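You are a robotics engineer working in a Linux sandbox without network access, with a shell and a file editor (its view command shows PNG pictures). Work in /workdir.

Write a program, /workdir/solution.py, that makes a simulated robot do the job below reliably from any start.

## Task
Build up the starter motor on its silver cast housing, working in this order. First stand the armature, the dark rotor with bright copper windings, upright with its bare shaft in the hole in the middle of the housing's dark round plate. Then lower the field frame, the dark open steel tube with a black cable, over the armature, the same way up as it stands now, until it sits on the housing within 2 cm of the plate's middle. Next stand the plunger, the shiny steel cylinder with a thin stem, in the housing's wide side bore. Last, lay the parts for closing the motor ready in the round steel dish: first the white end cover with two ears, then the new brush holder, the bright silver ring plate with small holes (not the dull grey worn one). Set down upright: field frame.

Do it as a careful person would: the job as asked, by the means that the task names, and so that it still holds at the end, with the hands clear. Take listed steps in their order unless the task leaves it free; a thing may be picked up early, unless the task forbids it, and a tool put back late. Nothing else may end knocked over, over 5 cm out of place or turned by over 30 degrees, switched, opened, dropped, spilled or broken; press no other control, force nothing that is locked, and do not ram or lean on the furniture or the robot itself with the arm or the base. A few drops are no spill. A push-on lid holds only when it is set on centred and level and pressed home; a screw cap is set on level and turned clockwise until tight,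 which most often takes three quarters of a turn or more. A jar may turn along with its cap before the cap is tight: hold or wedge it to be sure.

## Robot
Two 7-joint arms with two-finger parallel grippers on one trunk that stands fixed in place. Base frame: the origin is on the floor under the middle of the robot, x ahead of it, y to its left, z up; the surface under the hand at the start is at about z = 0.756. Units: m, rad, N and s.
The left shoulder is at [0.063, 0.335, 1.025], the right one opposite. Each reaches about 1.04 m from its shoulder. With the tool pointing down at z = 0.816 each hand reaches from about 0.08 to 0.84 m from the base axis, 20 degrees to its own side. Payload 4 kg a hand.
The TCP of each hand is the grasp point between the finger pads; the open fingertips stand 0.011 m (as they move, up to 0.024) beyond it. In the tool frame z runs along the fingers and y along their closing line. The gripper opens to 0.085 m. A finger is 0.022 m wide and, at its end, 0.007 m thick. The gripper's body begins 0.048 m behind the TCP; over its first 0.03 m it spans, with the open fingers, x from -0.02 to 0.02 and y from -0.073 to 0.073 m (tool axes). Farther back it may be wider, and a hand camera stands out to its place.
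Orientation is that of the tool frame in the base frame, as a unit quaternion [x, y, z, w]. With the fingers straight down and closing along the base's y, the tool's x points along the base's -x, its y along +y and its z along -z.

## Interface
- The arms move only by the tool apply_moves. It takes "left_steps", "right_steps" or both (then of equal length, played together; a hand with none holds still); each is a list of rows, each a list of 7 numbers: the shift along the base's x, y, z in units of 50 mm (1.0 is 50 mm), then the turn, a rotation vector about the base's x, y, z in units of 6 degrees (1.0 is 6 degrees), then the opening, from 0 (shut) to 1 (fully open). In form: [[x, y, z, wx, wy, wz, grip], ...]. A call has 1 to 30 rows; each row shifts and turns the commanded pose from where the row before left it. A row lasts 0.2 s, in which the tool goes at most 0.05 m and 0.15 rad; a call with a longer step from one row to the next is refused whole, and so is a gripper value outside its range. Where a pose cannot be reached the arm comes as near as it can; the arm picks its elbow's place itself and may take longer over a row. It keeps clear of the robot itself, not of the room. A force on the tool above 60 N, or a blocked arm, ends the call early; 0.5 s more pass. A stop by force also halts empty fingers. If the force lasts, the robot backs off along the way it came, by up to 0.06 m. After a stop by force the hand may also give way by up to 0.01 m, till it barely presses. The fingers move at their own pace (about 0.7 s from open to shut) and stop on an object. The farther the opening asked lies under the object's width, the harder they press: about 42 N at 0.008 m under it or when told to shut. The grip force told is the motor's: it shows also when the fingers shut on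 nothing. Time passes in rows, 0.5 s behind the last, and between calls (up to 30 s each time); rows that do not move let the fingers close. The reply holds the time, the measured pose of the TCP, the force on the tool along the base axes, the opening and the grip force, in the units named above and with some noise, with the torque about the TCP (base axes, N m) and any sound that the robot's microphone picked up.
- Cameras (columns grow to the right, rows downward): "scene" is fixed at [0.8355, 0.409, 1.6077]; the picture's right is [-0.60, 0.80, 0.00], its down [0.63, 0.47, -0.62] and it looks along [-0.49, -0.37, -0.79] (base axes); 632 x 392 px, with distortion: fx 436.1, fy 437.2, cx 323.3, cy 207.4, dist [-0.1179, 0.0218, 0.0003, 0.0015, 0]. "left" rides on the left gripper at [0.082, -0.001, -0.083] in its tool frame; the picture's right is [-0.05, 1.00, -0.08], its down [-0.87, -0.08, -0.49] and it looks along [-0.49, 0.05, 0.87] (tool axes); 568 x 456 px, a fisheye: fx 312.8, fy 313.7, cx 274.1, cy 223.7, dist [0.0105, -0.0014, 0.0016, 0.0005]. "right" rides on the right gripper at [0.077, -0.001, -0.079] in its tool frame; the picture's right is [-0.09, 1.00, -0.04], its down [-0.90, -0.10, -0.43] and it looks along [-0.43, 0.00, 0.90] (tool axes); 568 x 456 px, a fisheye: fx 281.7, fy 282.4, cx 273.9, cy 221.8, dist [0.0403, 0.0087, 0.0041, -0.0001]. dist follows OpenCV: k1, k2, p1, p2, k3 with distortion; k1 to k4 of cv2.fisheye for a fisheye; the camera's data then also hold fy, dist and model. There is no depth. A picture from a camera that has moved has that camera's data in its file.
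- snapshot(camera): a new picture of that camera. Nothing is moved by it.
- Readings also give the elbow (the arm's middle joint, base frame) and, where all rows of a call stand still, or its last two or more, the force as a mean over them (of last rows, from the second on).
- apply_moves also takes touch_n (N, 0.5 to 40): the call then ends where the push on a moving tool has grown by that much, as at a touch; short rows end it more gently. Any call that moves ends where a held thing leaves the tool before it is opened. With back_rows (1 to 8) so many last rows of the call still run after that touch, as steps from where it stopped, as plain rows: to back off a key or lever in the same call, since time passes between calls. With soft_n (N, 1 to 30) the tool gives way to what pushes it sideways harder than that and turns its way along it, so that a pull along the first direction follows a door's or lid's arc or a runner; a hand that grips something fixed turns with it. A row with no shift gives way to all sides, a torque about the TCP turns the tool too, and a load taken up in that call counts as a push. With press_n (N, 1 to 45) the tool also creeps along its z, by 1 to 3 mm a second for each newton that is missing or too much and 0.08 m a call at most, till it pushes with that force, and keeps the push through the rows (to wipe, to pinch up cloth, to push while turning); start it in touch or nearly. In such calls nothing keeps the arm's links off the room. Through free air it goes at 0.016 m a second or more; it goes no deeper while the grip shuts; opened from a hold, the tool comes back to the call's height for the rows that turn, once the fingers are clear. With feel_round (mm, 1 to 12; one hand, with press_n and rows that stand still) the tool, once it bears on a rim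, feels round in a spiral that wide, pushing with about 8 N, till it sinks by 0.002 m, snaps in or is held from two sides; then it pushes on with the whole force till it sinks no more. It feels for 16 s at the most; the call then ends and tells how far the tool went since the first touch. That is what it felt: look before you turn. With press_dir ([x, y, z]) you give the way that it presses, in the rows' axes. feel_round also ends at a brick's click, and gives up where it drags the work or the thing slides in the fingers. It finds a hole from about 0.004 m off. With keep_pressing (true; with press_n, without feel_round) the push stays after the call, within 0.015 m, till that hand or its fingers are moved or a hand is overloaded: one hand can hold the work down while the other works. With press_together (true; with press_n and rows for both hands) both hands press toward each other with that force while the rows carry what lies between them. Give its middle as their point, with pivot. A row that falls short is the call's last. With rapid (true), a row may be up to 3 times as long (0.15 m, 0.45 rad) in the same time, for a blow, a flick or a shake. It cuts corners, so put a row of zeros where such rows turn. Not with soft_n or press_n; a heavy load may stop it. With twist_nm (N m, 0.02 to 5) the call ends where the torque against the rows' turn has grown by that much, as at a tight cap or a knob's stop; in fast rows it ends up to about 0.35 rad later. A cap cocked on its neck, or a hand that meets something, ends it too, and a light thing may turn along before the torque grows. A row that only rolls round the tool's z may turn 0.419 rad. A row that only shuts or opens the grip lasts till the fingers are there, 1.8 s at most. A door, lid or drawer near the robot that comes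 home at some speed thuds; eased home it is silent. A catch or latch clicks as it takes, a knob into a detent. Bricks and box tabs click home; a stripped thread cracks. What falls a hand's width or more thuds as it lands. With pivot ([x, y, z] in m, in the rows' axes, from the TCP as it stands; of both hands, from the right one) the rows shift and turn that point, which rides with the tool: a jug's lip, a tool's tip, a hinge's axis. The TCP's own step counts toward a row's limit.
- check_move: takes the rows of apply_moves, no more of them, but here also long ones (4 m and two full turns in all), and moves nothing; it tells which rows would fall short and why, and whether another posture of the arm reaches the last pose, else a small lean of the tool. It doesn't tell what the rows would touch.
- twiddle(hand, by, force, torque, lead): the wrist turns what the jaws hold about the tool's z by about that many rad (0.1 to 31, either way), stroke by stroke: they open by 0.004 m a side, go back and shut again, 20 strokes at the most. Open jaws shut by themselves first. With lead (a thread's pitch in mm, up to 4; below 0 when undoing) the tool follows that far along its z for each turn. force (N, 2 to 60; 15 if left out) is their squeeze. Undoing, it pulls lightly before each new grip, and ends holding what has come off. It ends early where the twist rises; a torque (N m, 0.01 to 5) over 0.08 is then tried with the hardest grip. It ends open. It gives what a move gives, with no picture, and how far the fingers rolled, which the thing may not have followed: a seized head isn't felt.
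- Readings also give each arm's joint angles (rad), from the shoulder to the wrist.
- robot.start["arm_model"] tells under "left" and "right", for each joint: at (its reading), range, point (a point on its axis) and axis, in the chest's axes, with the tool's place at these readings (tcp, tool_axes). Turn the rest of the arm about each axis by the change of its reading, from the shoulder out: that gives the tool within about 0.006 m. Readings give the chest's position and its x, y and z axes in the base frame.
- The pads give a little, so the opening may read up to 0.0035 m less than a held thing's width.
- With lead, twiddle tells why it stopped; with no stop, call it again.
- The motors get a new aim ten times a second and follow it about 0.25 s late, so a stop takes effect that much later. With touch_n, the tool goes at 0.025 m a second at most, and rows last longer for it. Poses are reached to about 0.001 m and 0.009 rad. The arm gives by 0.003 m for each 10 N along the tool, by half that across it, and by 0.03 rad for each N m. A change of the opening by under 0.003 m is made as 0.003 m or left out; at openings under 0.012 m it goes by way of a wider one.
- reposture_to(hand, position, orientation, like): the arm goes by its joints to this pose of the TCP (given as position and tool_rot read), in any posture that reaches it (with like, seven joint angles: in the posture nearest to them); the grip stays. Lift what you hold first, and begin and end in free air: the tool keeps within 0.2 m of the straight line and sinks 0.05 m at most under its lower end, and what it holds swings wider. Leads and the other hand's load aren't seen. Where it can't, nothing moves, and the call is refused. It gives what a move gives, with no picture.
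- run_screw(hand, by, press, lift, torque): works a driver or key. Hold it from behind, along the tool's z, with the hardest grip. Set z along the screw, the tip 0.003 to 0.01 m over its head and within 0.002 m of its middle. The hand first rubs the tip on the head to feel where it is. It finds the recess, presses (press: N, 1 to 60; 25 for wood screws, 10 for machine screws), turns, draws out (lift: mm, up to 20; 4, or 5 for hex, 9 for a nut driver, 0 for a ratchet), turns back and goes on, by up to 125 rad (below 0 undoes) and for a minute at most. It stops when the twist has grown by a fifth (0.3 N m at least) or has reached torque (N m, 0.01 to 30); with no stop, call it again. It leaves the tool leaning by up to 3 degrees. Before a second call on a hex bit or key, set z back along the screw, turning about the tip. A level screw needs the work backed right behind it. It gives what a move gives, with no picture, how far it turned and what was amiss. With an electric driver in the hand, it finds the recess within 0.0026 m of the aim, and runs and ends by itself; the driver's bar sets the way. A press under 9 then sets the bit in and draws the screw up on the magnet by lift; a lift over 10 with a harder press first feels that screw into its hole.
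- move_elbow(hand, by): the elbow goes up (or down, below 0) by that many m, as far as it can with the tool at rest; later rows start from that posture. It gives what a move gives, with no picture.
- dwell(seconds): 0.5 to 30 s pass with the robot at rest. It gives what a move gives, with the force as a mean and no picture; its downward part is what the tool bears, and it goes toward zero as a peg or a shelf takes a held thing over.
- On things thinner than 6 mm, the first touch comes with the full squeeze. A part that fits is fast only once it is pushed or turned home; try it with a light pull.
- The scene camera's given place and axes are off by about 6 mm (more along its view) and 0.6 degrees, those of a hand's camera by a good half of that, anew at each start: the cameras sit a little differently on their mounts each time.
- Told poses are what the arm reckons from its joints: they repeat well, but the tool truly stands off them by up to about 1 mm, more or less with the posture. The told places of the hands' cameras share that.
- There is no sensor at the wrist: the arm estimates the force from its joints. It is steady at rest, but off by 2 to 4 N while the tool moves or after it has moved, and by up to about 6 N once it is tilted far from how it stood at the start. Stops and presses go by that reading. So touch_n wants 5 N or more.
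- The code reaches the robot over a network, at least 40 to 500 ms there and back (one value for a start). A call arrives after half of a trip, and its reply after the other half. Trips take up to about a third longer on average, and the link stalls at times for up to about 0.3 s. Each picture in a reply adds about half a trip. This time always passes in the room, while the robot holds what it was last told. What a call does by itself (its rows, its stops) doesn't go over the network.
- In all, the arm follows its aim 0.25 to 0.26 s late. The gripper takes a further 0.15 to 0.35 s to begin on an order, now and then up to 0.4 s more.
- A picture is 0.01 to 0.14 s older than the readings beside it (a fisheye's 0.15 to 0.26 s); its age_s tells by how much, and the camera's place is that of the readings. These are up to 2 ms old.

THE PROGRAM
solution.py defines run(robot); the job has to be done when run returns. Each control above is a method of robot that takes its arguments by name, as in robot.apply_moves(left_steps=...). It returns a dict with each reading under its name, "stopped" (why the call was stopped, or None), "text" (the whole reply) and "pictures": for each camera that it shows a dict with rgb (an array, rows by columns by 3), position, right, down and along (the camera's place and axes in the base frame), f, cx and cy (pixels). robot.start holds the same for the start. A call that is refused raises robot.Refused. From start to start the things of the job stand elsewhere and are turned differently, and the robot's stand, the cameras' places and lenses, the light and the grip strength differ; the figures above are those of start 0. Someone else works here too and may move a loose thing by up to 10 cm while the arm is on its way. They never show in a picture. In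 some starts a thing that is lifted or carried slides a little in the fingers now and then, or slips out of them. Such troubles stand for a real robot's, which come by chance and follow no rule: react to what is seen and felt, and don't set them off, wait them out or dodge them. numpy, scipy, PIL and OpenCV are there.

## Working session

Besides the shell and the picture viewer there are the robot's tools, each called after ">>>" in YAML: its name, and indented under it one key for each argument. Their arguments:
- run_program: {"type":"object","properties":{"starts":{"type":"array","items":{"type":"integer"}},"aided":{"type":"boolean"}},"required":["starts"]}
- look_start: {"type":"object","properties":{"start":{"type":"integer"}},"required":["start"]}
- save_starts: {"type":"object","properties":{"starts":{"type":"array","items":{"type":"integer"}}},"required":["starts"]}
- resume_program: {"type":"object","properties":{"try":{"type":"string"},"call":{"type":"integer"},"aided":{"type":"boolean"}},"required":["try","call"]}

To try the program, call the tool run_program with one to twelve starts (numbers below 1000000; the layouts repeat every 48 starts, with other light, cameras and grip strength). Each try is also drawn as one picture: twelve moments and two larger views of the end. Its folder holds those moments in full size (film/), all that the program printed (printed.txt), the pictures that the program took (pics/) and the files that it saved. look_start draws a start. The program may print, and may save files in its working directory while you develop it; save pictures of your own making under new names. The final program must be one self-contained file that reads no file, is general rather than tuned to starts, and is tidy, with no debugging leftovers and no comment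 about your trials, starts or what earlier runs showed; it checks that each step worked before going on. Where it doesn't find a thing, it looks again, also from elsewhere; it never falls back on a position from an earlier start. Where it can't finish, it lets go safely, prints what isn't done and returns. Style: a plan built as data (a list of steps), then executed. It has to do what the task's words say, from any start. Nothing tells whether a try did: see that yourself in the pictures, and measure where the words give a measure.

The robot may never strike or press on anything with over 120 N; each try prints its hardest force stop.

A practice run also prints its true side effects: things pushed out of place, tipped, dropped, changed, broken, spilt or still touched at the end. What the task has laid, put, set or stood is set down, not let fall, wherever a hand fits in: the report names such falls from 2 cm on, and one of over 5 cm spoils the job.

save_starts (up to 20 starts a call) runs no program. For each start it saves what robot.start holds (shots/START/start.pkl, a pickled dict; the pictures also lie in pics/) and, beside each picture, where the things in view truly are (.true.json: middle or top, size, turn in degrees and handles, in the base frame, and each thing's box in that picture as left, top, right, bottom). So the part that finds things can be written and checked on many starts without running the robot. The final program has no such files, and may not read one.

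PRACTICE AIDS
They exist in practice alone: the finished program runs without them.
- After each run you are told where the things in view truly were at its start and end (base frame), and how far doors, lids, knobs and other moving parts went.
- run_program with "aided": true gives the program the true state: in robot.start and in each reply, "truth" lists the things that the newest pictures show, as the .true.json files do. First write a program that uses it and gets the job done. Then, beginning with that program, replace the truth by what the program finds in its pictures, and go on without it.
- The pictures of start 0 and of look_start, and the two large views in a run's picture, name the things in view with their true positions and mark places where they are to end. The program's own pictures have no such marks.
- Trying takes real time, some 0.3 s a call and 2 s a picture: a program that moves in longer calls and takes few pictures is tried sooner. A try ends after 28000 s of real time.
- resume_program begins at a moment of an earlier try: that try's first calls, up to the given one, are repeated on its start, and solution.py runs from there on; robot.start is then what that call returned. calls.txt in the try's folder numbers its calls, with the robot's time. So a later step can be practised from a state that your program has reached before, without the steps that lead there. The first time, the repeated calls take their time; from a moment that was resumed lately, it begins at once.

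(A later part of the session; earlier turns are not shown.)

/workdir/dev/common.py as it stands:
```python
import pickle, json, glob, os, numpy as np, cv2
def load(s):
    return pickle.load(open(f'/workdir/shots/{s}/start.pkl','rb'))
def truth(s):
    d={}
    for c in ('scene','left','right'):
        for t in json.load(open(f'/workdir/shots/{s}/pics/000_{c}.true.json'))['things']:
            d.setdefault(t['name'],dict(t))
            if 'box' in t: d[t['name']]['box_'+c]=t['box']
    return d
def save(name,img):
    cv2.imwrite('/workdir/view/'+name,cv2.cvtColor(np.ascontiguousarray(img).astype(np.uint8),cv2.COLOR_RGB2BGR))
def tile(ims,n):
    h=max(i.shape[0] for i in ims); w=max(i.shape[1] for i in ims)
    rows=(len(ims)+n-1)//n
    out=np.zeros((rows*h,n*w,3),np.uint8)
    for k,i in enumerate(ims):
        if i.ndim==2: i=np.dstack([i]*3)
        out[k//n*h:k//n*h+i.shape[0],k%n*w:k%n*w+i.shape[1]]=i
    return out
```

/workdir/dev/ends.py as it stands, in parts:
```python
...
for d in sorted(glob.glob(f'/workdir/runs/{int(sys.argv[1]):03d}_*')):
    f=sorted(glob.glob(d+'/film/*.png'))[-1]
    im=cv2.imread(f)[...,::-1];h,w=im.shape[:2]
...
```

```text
truly, parts that move: number two carbon brush slides from 0 (shut) to 7 (open) mm: -0 at the start, -0 to -0 on the way, -0 at the end; number three carbon brush slides from 0 (shut) to 7 (open) mm: -0 at the start, -0 to -0 on the way, -0 at the end; shift lever turns from 0 (shut) to 25 (open) degrees: -0 at the start, -0 to -0 on the way, -0 at the end; number four carbon brush slides from 0 (shut) to 7 (open) mm: -0 at the start, -0 to -0 on the way, -0 at the end; empty pail handle turns from 0 (shut) to 236 (open) degrees: -0 at the start, -0 to -0 on the way, -0 at the end; number one carbon brush slides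 from 0 (shut) to 7 (open) mm: -0 at the start, -0 to -0 on the way, -0 at the end
done: stand the armature in the hole of the housing's plate
done: lower the field frame over the armature
done: stand the plunger in the side bore
done: lay the end cover in the dish
done: lay the new brush holder in the dish

start 344: the program ran to its end; ended at 423 s after 197 calls; force stops 0; side effects: none; picture: runs/063_start344/film.png
truly, at the start (base frame, m): armature middle [0.545, -0.35, 0.868], turned 92.0 degrees; housing bearing bore top [0.602, -0.179, 0.803], turned -93.0 degrees; field frame middle [0.598, 0.068, 0.83], turned 61.0 degrees; field frame seat top [0.602, -0.179, 0.845], turned -93.0 degrees; solenoid plunger middle [0.466, -0.268, 0.774], turned -91.0 degrees; plunger bore top [0.564, -0.07, 0.781], turned -93.0 degrees; end cover middle [0.69, 0.236, 0.782], turned -95.0 degrees; screw dish top [0.505, 0.298, 0.777], turned -59.0 degrees; brush holder middle [0.442, -0.16, 0.772], turned 105.0 degrees; number three carbon brush middle [0.447, -0.18, 0.771], slid to -0.0 (shut 0.0, open 0.007); drive housing middle [0.587, -0.131, 0.806], turned -93.0 degrees; steel parts dish middle [0.505, 0.298, 0.784], turned -59.0 degrees
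truly, at the end (base frame, m): armature middle [0.603, -0.179, 0.908], turned 106.0 degrees; housing bearing bore top [0.602, -0.179, 0.803], turned -93.0 degrees; field frame middle [0.61, -0.177, 0.912], turned 13.0 degrees; field frame seat top [0.602, -0.179, 0.845], turned -93.0 degrees; solenoid plunger middle [0.564, -0.07, 0.832], turned -72.0 degrees; plunger bore top [0.564, -0.07, 0.781], turned -93.0 degrees; end cover middle [0.495, 0.316, 0.796], turned -134.0 degrees; screw dish top [0.505, 0.298, 0.777], turned -59.0 degrees; brush holder middle [0.518, 0.275, 0.806], turned 102.0 degrees; empty pail middle [0.574, 0.681, 0.889], turned 79.0 degrees; empty pail handle middle [0.59, 0.761, 0.921], turned to -0.0 degrees (shut 0.0, open 236.0); number one carbon brush middle [0.514, 0.292, 0.816], slid to -0.0 (shut 0.0, open 0.007); number two carbon brush middle [0.498, 0.269, 0.808], slid to -0.0 (shut 0.0, open 0.007); number four carbon brush middle [0.538, 0.281, 0.802], slid to -0.0 (shut 0.0, open 0.007); steel parts dish middle [0.505, 0.298, 0.784], turned -59.0 degrees
truly, parts that move: number three carbon brush slides from 0 (shut) to 7 (open) mm: -0 at the start, -0 to -0 on the way, -0 at the end; number four carbon brush slides from 0 (shut) to 7 (open) mm: -0 at the start, -0 to -0 on the way, -0 at the end; number one carbon brush slides from 0 (shut) to 7 (open) mm: -0 at the start, -0 to -0 on the way, -0 at the end; number two carbon brush slides from 0 (shut) to 7 (open) mm: -0 at the start, -0 to -0 on the way, -0 at the end; shift lever turns from 0 (shut) to 25 (open) degrees: -0 at the start, -0 to -0 on the way, -0 at the end; empty pail handle turns from 0 (shut) to 236 (open) degrees: -0 at the start, -0 to -0 on the way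, -0 at the end; scrap pail handle turns from 0 (shut) to 236 (open) degrees: -0 at the start, -0 to -0 on the way, -0 at the end; impact wrench anvil turns from 0 (shut) to 360 (open) degrees: 0 at the start, 0 to 0 on the way, 0 at the end
done: stand the armature in the hole of the housing's plate
done: lower the field frame over the armature
done: stand the plunger in the side bore
done: lay the end cover in the dish
done: lay the new brush holder in the dish

start 345: the program ran to its end; ended at 429 s after 200 calls; force stops 0; side effects: none; picture: runs/063_start345/film.png
truly, at the start (base frame, m): armature middle [0.613, -0.384, 0.86], turned 158.0 degrees; housing bearing bore top [0.547, -0.042, 0.794], turned -84.0 degrees; field frame middle [0.521, 0.206, 0.822], turned 100.0 degrees; field frame seat top [0.547, -0.042, 0.836], turned -84.0 degrees; solenoid plunger middle [0.426, -0.151, 0.766], turned -82.0 degrees; end cover middle [0.398, 0.305, 0.773], turned 175.0 degrees; screw dish top [0.348, 0.452, 0.768], turned -164.0 degrees; brush holder middle [0.365, 0.187, 0.764], turned -93.0 degrees; drive housing middle [0.524, 0.003, 0.797], turned -84.0 degrees; field lead middle [0.553, 0.263, 0.796]; number three carbon brush middle [0.367, 0.208, 0.763], slid to -0.0 (shut 0.0, open 0.007); shift lever middle [0.497, 0.05, 0.789], turned to -0.0 degrees (shut 0.0, open 25.0)
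truly, at the end (base frame, m): armature middle [0.547, -0.042, 0.9], turned 173.0 degrees; housing bearing bore top [0.547, -0.042, 0.794], turned -84.0 degrees; field frame middle [0.556, -0.041, 0.904], turned 6.0 degrees; field frame seat top [0.547, -0.042, 0.836], turned -84.0 degrees; solenoid plunger middle [0.493, 0.059, 0.823], turned -60.0 degrees; plunger bore top [0.492, 0.06, 0.772], turned -84.0 degrees; end cover middle [0.338, 0.47, 0.787], turned -161.0 degrees; screw dish top [0.348, 0.453, 0.768], turned -164.0 degrees; brush holder middle [0.362, 0.428, 0.795], turned -135.0 degrees; empty pail middle [0.436, 0.709, 0.883], turned 101.0 degrees; number three carbon brush middle [0.375, 0.442, 0.804], slid to -0.0 (shut 0.0, open 0.007); number four carbon brush middle [0.346, 0.438, 0.804], slid to -0.0 (shut 0.0, open 0.007); number two carbon brush middle [0.378, 0.419, 0.785], slid to -0.0 (shut 0.0, open 0.007); number one carbon brush middle [0.349, 0.415, 0.785], slid to -0.0 (shut 0.0, open 0.007); steel parts dish middle [0.348, 0.453, 0.775], turned -164.0 degrees; nut driver middle [0.57, 0.503, 0.768], turned -120.0 degrees
truly, parts that move: number three carbon brush slides from 0 (shut) to 7 (open) mm: -0 at the start, -0 to -0 on the way, -0 at the end; shift lever turns from 0 (shut) to 25 (open) degrees: -0 at the start, -0 to -0 on the way, -0 at the end; number four carbon brush slides from 0 (shut) to 7 (open) mm: -0 at the start, -0 to -0 on the way, -0 at the end; empty pail handle turns from 0 (shut) to 236 (open) degrees: -0 at the start, -0 to -0 on the way, -0 at the end; number one carbon brush slides from 0 (shut) to 7 (open) mm: -0 at the start, -0 to -0 on the way, -0 at the end; number two carbon brush slides from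 0 (shut) to 7 (open) mm: -0 at the start, -0 to -0 on the way, -0 at the end
done: stand the armature in the hole of the housing's plate
done: lower the field frame over the armature
done: stand the plunger in the side bore
done: lay the end cover in the dish
done: lay the new brush holder in the dish

start 346: the program ran to its end; ended at 432 s after 192 calls; force stops 0; side effects: none; picture: runs/063_start346/film.png
truly, at the start (base frame, m): armature middle [0.548, -0.314, 0.872], turned -156.0 degrees; housing bearing bore top [0.594, -0.126, 0.807], turned -91.0 degrees; field frame middle [0.602, 0.248, 0.834], turned 85.0 degrees; field frame seat top [0.594, -0.126, 0.849], turned -91.0 degrees; solenoid plunger middle [0.461, -0.22, 0.778], turned -89.0 degrees; plunger bore top [0.552, -0.019, 0.785], turned -91.0 degrees; end cover middle [0.488, 0.426, 0.786], turned 165.0 degrees; screw dish top [0.459, 0.246, 0.781], turned -77.0 degrees; brush holder middle [0.467, 0.088, 0.776], turned -109.0 degrees; steel parts dish middle [0.459, 0.246, 0.788], turned -77.0 degrees; field lead middle [0.647, 0.295, 0.808]; drive housing middle [0.577, -0.079, 0.81], turned -91.0 degrees
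truly, at the end (base frame, m): armature middle [0.594, -0.127, 0.912], turned -126.0 degrees; housing bearing bore top [0.594, -0.127, 0.807], turned -91.0 degrees; field frame middle [0.601, -0.125, 0.916], turned 23.0 degrees; field frame seat top [0.594, -0.127, 0.849], turned -91.0 degrees; solenoid plunger middle [0.553, -0.02, 0.836], turned -68.0 degrees; plunger bore top [0.553, -0.019, 0.785], turned -91.0 degrees; end cover middle [0.449, 0.263, 0.8], turned -150.0 degrees; screw dish top [0.459, 0.246, 0.781], turned -77.0 degrees; brush holder middle [0.473, 0.221, 0.809], turned -154.0 degrees; empty pail handle middle [0.487, 0.665, 0.908], turned to -0.0 degrees (shut 0.0, open 236.0); empty pail middle [0.539, 0.615, 0.879], turned 136.0 degrees; number four carbon brush middle [0.465, 0.237, 0.82], slid to -0.0 (shut 0.0, open 0.007)
truly, parts that move: number two carbon brush slides from 0 (shut) to 7 (open) mm: -0 at the start, -0 to -0 on the way, -0 at the end; shift lever turns from 0 (shut) to 25 (open) degrees: -0 at the start, -0 to -0 on the way, -0 at the end; number four carbon brush slides from 0 (shut) to 7 (open) mm: -0 at the start, -0 to -0 on the way, -0 at the end; number one carbon brush slides from 0 (shut) to 7 (open) mm: -0 at the start, -0 to -0 on the way, -0 at the end; empty pail handle turns from 0 (shut) to 236 (open) degrees: -0 at the start, -0 to -0 on the way, -0 at the end; number three carbon brush slides from 0 (shut) to 7 (open) mm: -0 at the start, -0 to -0 on the way, -0 at the end
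done: stand the armature in the hole of the housing's plate
done: lower the field frame over the armature
done: stand the plunger in the side bore
done: lay the end cover in the dish
done: lay the new brush holder in the dish

start 347: the program ran to its end; ended at 468 s after 215 calls; force stops 0; side effects: none; picture: runs/063_start347/film.png
truly, at the start (base frame, m): armature middle [0.575, -0.35, 0.87], turned 137.0 degrees; housing bearing bore top [0.589, -0.085, 0.804], turned -84.0 degrees; field frame middle [0.558, 0.176, 0.832], turned 29.0 degrees; field frame seat top [0.589, -0.085, 0.846], turned -84.0 degrees; solenoid plunger middle [0.466, -0.193, 0.775], turned -83.0 degrees; end cover middle [0.642, 0.312, 0.783], turned 15.0 degrees; screw dish top [0.448, 0.336, 0.778], turned 178.0 degrees; brush holder middle [0.428, 0.138, 0.774], turned 20.0 degrees; drive housing middle [0.566, -0.04, 0.807], turned -84.0 degrees; shift lever middle [0.539, 0.008, 0.799], turned to -0.0 degrees (shut 0.0, open 25.0); number two carbon brush middle [0.421, 0.158, 0.773], slid to -0.0 (shut 0.0, open 0.007); number one carbon brush middle [0.448, 0.145, 0.773], slid to -0.0 (shut 0.0, open 0.007); number three carbon brush middle [0.409, 0.131, 0.773], slid to -0.0 (shut 0.0, open 0.007); steel parts dish middle [0.448, 0.336, 0.785], turned 178.0 degrees; field lead middle [0.623, 0.165, 0.806]
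truly, at the end (base frame, m): armature middle [0.589, -0.085, 0.91], turned 167.0 degrees; housing bearing bore top [0.589, -0.085, 0.804], turned -84.0 degrees; field frame middle [0.596, -0.09, 0.914], turned -31.0 degrees; field frame seat top [0.589, -0.085, 0.846], turned -84.0 degrees; solenoid plunger middle [0.535, 0.018, 0.833], turned -62.0 degrees; plunger bore top [0.535, 0.017, 0.782], turned -84.0 degrees; end cover middle [0.438, 0.355, 0.797], turned 15.0 degrees; screw dish top [0.447, 0.338, 0.778], turned 177.0 degrees; brush holder middle [0.461, 0.315, 0.804], turned -4.0 degrees; empty pail middle [0.456, 0.656, 0.89], turned 57.0 degrees; empty pail handle middle [0.5, 0.725, 0.922], turned to -0.0 degrees (shut 0.0, open 236.0); number two carbon brush middle [0.466, 0.333, 0.812], slid to -0.0 (shut 0.0, open 0.007); number three carbon brush middle [0.441, 0.317, 0.812], slid to -0.0 (shut 0.0, open 0.007); steel parts dish middle [0.447, 0.338, 0.785], turned 177.0 degrees; number one carbon brush middle [0.479, 0.314, 0.795], slid to -0.0 (shut 0.0, open 0.007); number four carbon brush middle [0.455, 0.297, 0.795], slid to -0.0 (shut 0.0, open 0.007)
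truly, parts that move: shift lever turns from 0 (shut) to 25 (open) degrees: -0 at the start, -0 to -0 on the way, -0 at the end; number two carbon brush slides from 0 (shut) to 7 (open) mm: -0 at the start, -0 to -0 on the way, -0 at the end; number one carbon brush slides from 0 (shut) to 7 (open) mm: -0 at the start, -0 to -0 on the way, -0 at the end; number three carbon brush slides from 0 (shut) to 7 (open) mm: -0 at the start, -0 to -0 on the way, -0 at the end; number four carbon brush slides from 0 (shut) to 7 (open) mm: -0 at the start, -0 to -0 on the way, -0 at the end; empty pail handle turns from 0 (shut) to 236 (open) degrees: -0 at the start, -0 to -0 on the way, -0 at the end
done: stand the armature in the hole of the housing's plate
done: lower the field frame over the armature
done: stand the plunger in the side bore
lay the end cover in the dish: the fingers did not close on the end cover
done: lay the end cover in the dish
done: lay the new brush holder in the dish

start 348: the program ran to its end; ended at 513 s after 254 calls; force stops 0; side effects: none; picture: runs/063_start348/film.png
truly, at the start (base frame, m): armature middle [0.542, -0.502, 0.869], turned 31.0 degrees; housing bearing bore top [0.569, -0.111, 0.803], turned -88.0 degrees; field frame middle [0.554, 0.124, 0.831], turned 94.0 degrees; field frame seat top [0.569, -0.111, 0.845], turned -88.0 degrees; solenoid plunger middle [0.439, -0.21, 0.775], turned -87.0 degrees; end cover middle [0.639, 0.32, 0.782], turned -95.0 degrees; screw dish top [0.463, 0.336, 0.777], turned 165.0 degrees; brush holder middle [0.399, 0.001, 0.773], turned -118.0 degrees; field lead middle [0.59, 0.178, 0.804]; shift lever middle [0.526, -0.015, 0.798], turned to -0.0 degrees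 (shut 0.0, open 25.0); number three carbon brush middle [0.409, 0.02, 0.772], slid to -0.0 (shut 0.0, open 0.007); number four carbon brush middle [0.38, 0.011, 0.772], slid to -0.0 (shut 0.0, open 0.007); drive housing middle [0.55, -0.065, 0.806], turned -88.0 degrees; number one carbon brush middle [0.389, -0.017, 0.772], slid to -0.0 (shut 0.0, open 0.007); steel parts dish middle [0.463, 0.336, 0.784], turned 165.0 degrees
truly, at the end (base frame, m): armature middle [0.572, -0.111, 0.909], turned -44.0 degrees; housing bearing bore top [0.572, -0.112, 0.803], turned -84.0 degrees; field frame middle [0.579, -0.107, 0.913], turned 42.0 degrees; field frame seat top [0.572, -0.112, 0.845], turned -84.0 degrees; solenoid plunger middle [0.518, -0.01, 0.832], turned -61.0 degrees; plunger bore top [0.518, -0.01, 0.781], turned -84.0 degrees; end cover middle [0.454, 0.353, 0.796], turned -133.0 degrees; screw dish top [0.463, 0.336, 0.777], turned 165.0 degrees; brush holder middle [0.478, 0.312, 0.806], turned -155.0 degrees; empty pail middle [0.46, 0.724, 0.879], turned 107.0 degrees; empty pail handle middle [0.438, 0.796, 0.909], turned to -0.0 degrees (shut 0.0, open 236.0); number four carbon brush middle [0.471, 0.329, 0.817], slid to -0.0 (shut 0.0, open 0.007); number one carbon brush middle [0.458, 0.304, 0.807], slid to -0.0 (shut 0.0, open 0.007); number three carbon brush middle [0.496, 0.322, 0.804], slid to -0.0 (shut 0.0, open 0.007); steel parts dish middle [0.463, 0.336, 0.784], turned 165.0 degrees; nut driver middle [0.617, 0.516, 0.777], turned -85.0 degrees
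truly, parts that move: shift lever turns from 0 (shut) to 25 (open) degrees: -0 at the start, -0 to -0 on the way, -0 at the end; number three carbon brush slides from 0 (shut) to 7 (open) mm: -0 at the start, -0 to -0 on the way, -0 at the end; number four carbon brush slides from 0 (shut) to 7 (open) mm: -0 at the start, -0 to -0 on the way, -0 at the end; number one carbon brush slides from 0 (shut) to 7 (open) mm: -0 at the start, -0 to -0 on the way, -0 at the end; number two carbon brush slides from 0 (shut) to 7 (open) mm: -0 at the start, -0 to -0 on the way, -0 at the end; empty pail handle turns from 0 (shut) to 236 (open) degrees: -0 at the start, -0 to -0 on the way, -0 at the end; impact wrench anvil turns from 0 (shut) to 360 (open) degrees: 0 at the start, 0 to 0 on the way, 0 at the end
stand the armature in the hole of the housing's plate: the armature has slipped from the fingers
done: stand the armature in the hole of the housing's plate
done: lower the field frame over the armature
done: stand the plunger in the side bore
done: lay the end cover in the dish
lay the new brush holder in the dish: the brush holder has slipped from the fingers
done: lay the new brush holder in the dish
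```

```bash
cd /workdir/dev; cmp ../solution.py ../runs/063_start348/solution.py && echo "solution.py is the file that ran"; cat > t53.py <<'E'
from common import *
ims=[]
for d in sorted(glob.glob('/workdir/runs/063_*')):
    im=cv2.imread(sorted(glob.glob(d+'/film/*.png'))[-1])[...,::-1];h,w=im.shape[:2]
    im=cv2.resize(im[int(.12*h):,int(.2*w):int(.92*w)],(480,364),interpolation=cv2.INTER_CUBIC).copy()
    cv2.putText(im,d.split('_')[-1],(5,16),0,.55,(255,255,0),2);ims.append(im)
save('a.png',tile(ims,3))
F={337:((522,-127,914),(516,-132,846)),338:((607,-184,905),(601,-178,837)),339:((631,-54,908),(625,-48,841)),340:((545,-201,915),(542,-194,848)),341:((583,-112,902),(577,-117,834)),342:((557,-145,916),(563,-142,848)),343:((539,-35,916),(535,-42,849)),344:((610,-177,912),(602,-179,845)),345:((556,-41,904),(547,-42,836)),346:((601,-125,916),(594,-127,849)),347:((596,-90,914),(589,-85,846)),348:((579,-107,913),(572,-112,845))}
for k,(f,s) in F.items(): print(k,'off axis %.1f mm'%np.hypot(f[0]-s[0],f[1]-s[1]),'middle above seat',f[2]-s[2])
E
python3 t53.py
```

```text
solution.py is the file that ran
337 off axis 7.8 mm middle above seat 68
338 off axis 8.5 mm middle above seat 68
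339 off axis 8.5 mm middle above seat 67
340 off axis 7.6 mm middle above seat 67
341 off axis 7.8 mm middle above seat 68
342 off axis 6.7 mm middle above seat 68
343 off axis 8.1 mm middle above seat 67
344 off axis 8.2 mm middle above seat 67
345 off axis 9.1 mm middle above seat 68
346 off axis 7.3 mm middle above seat 67
347 off axis 8.6 mm middle above seat 68
348 off axis 8.6 mm middle above seat 68
```

View /workdir/view/a.png

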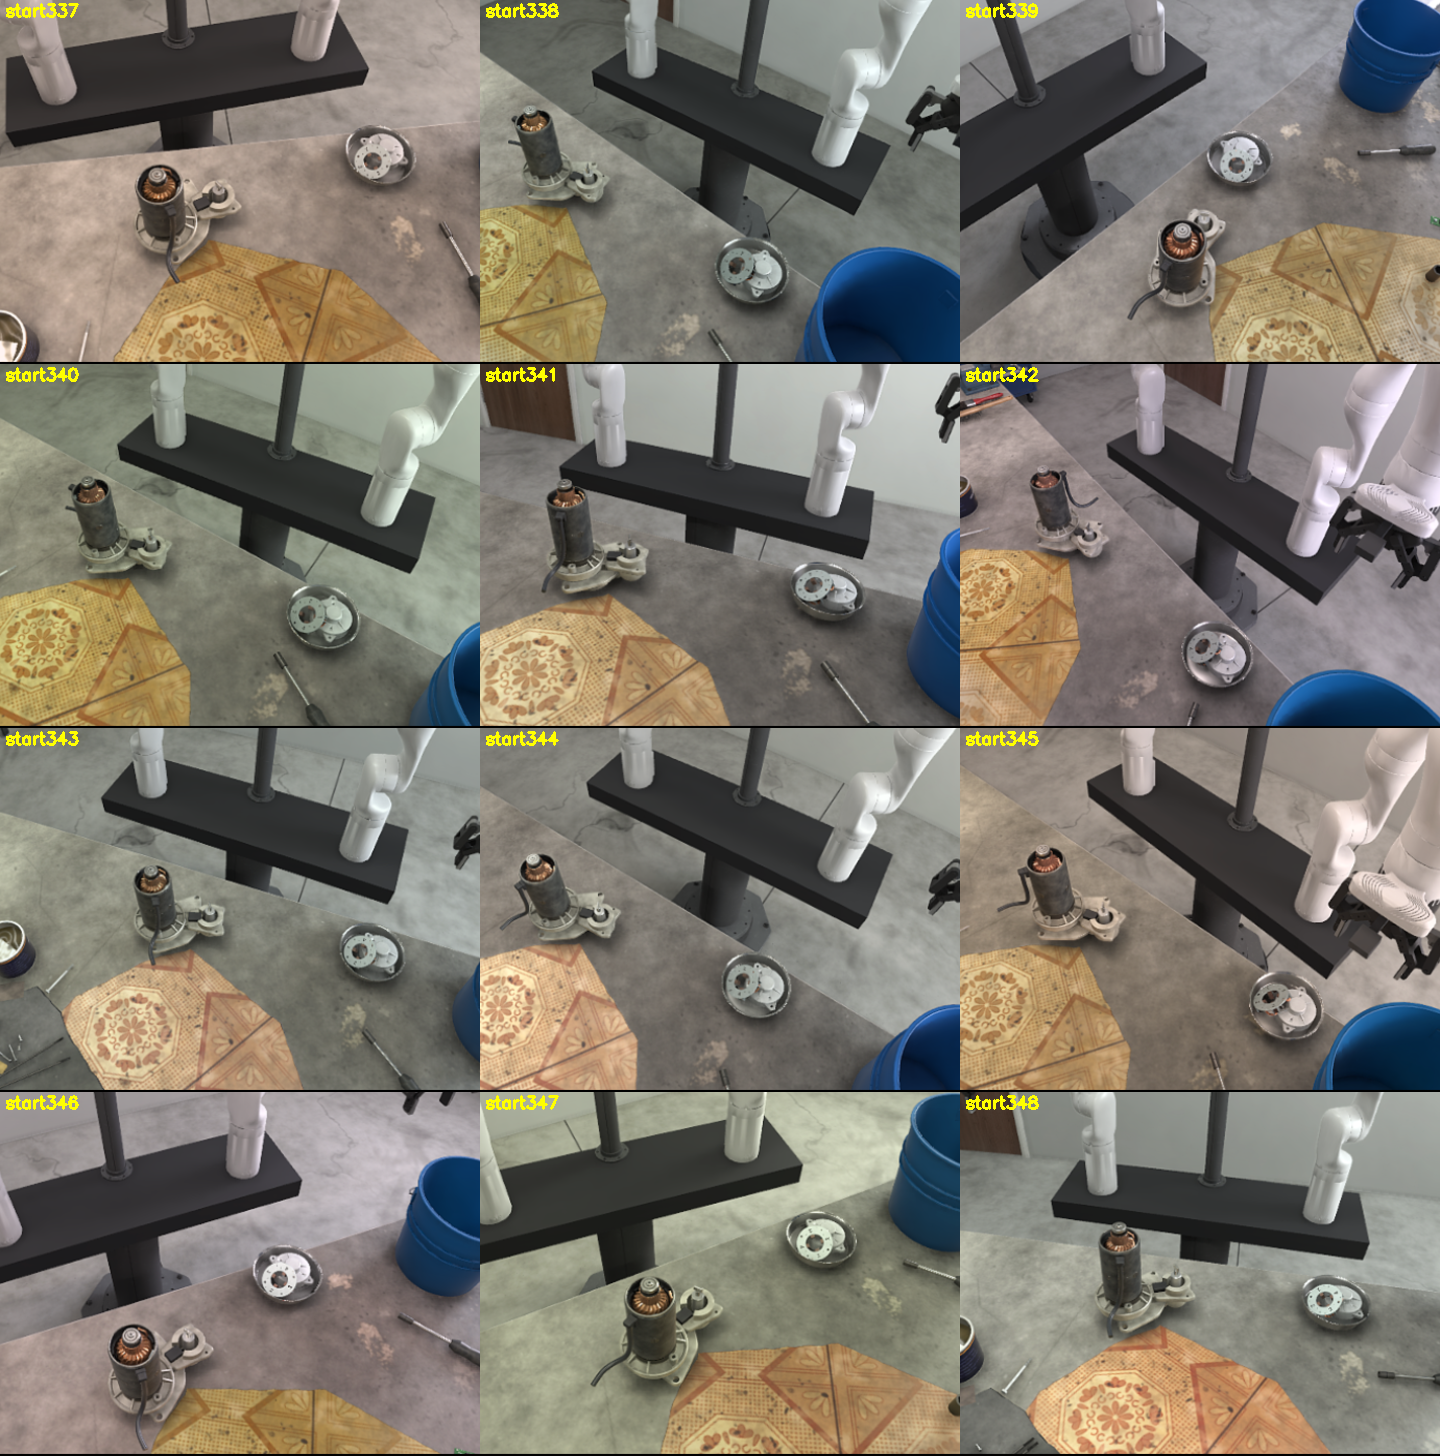

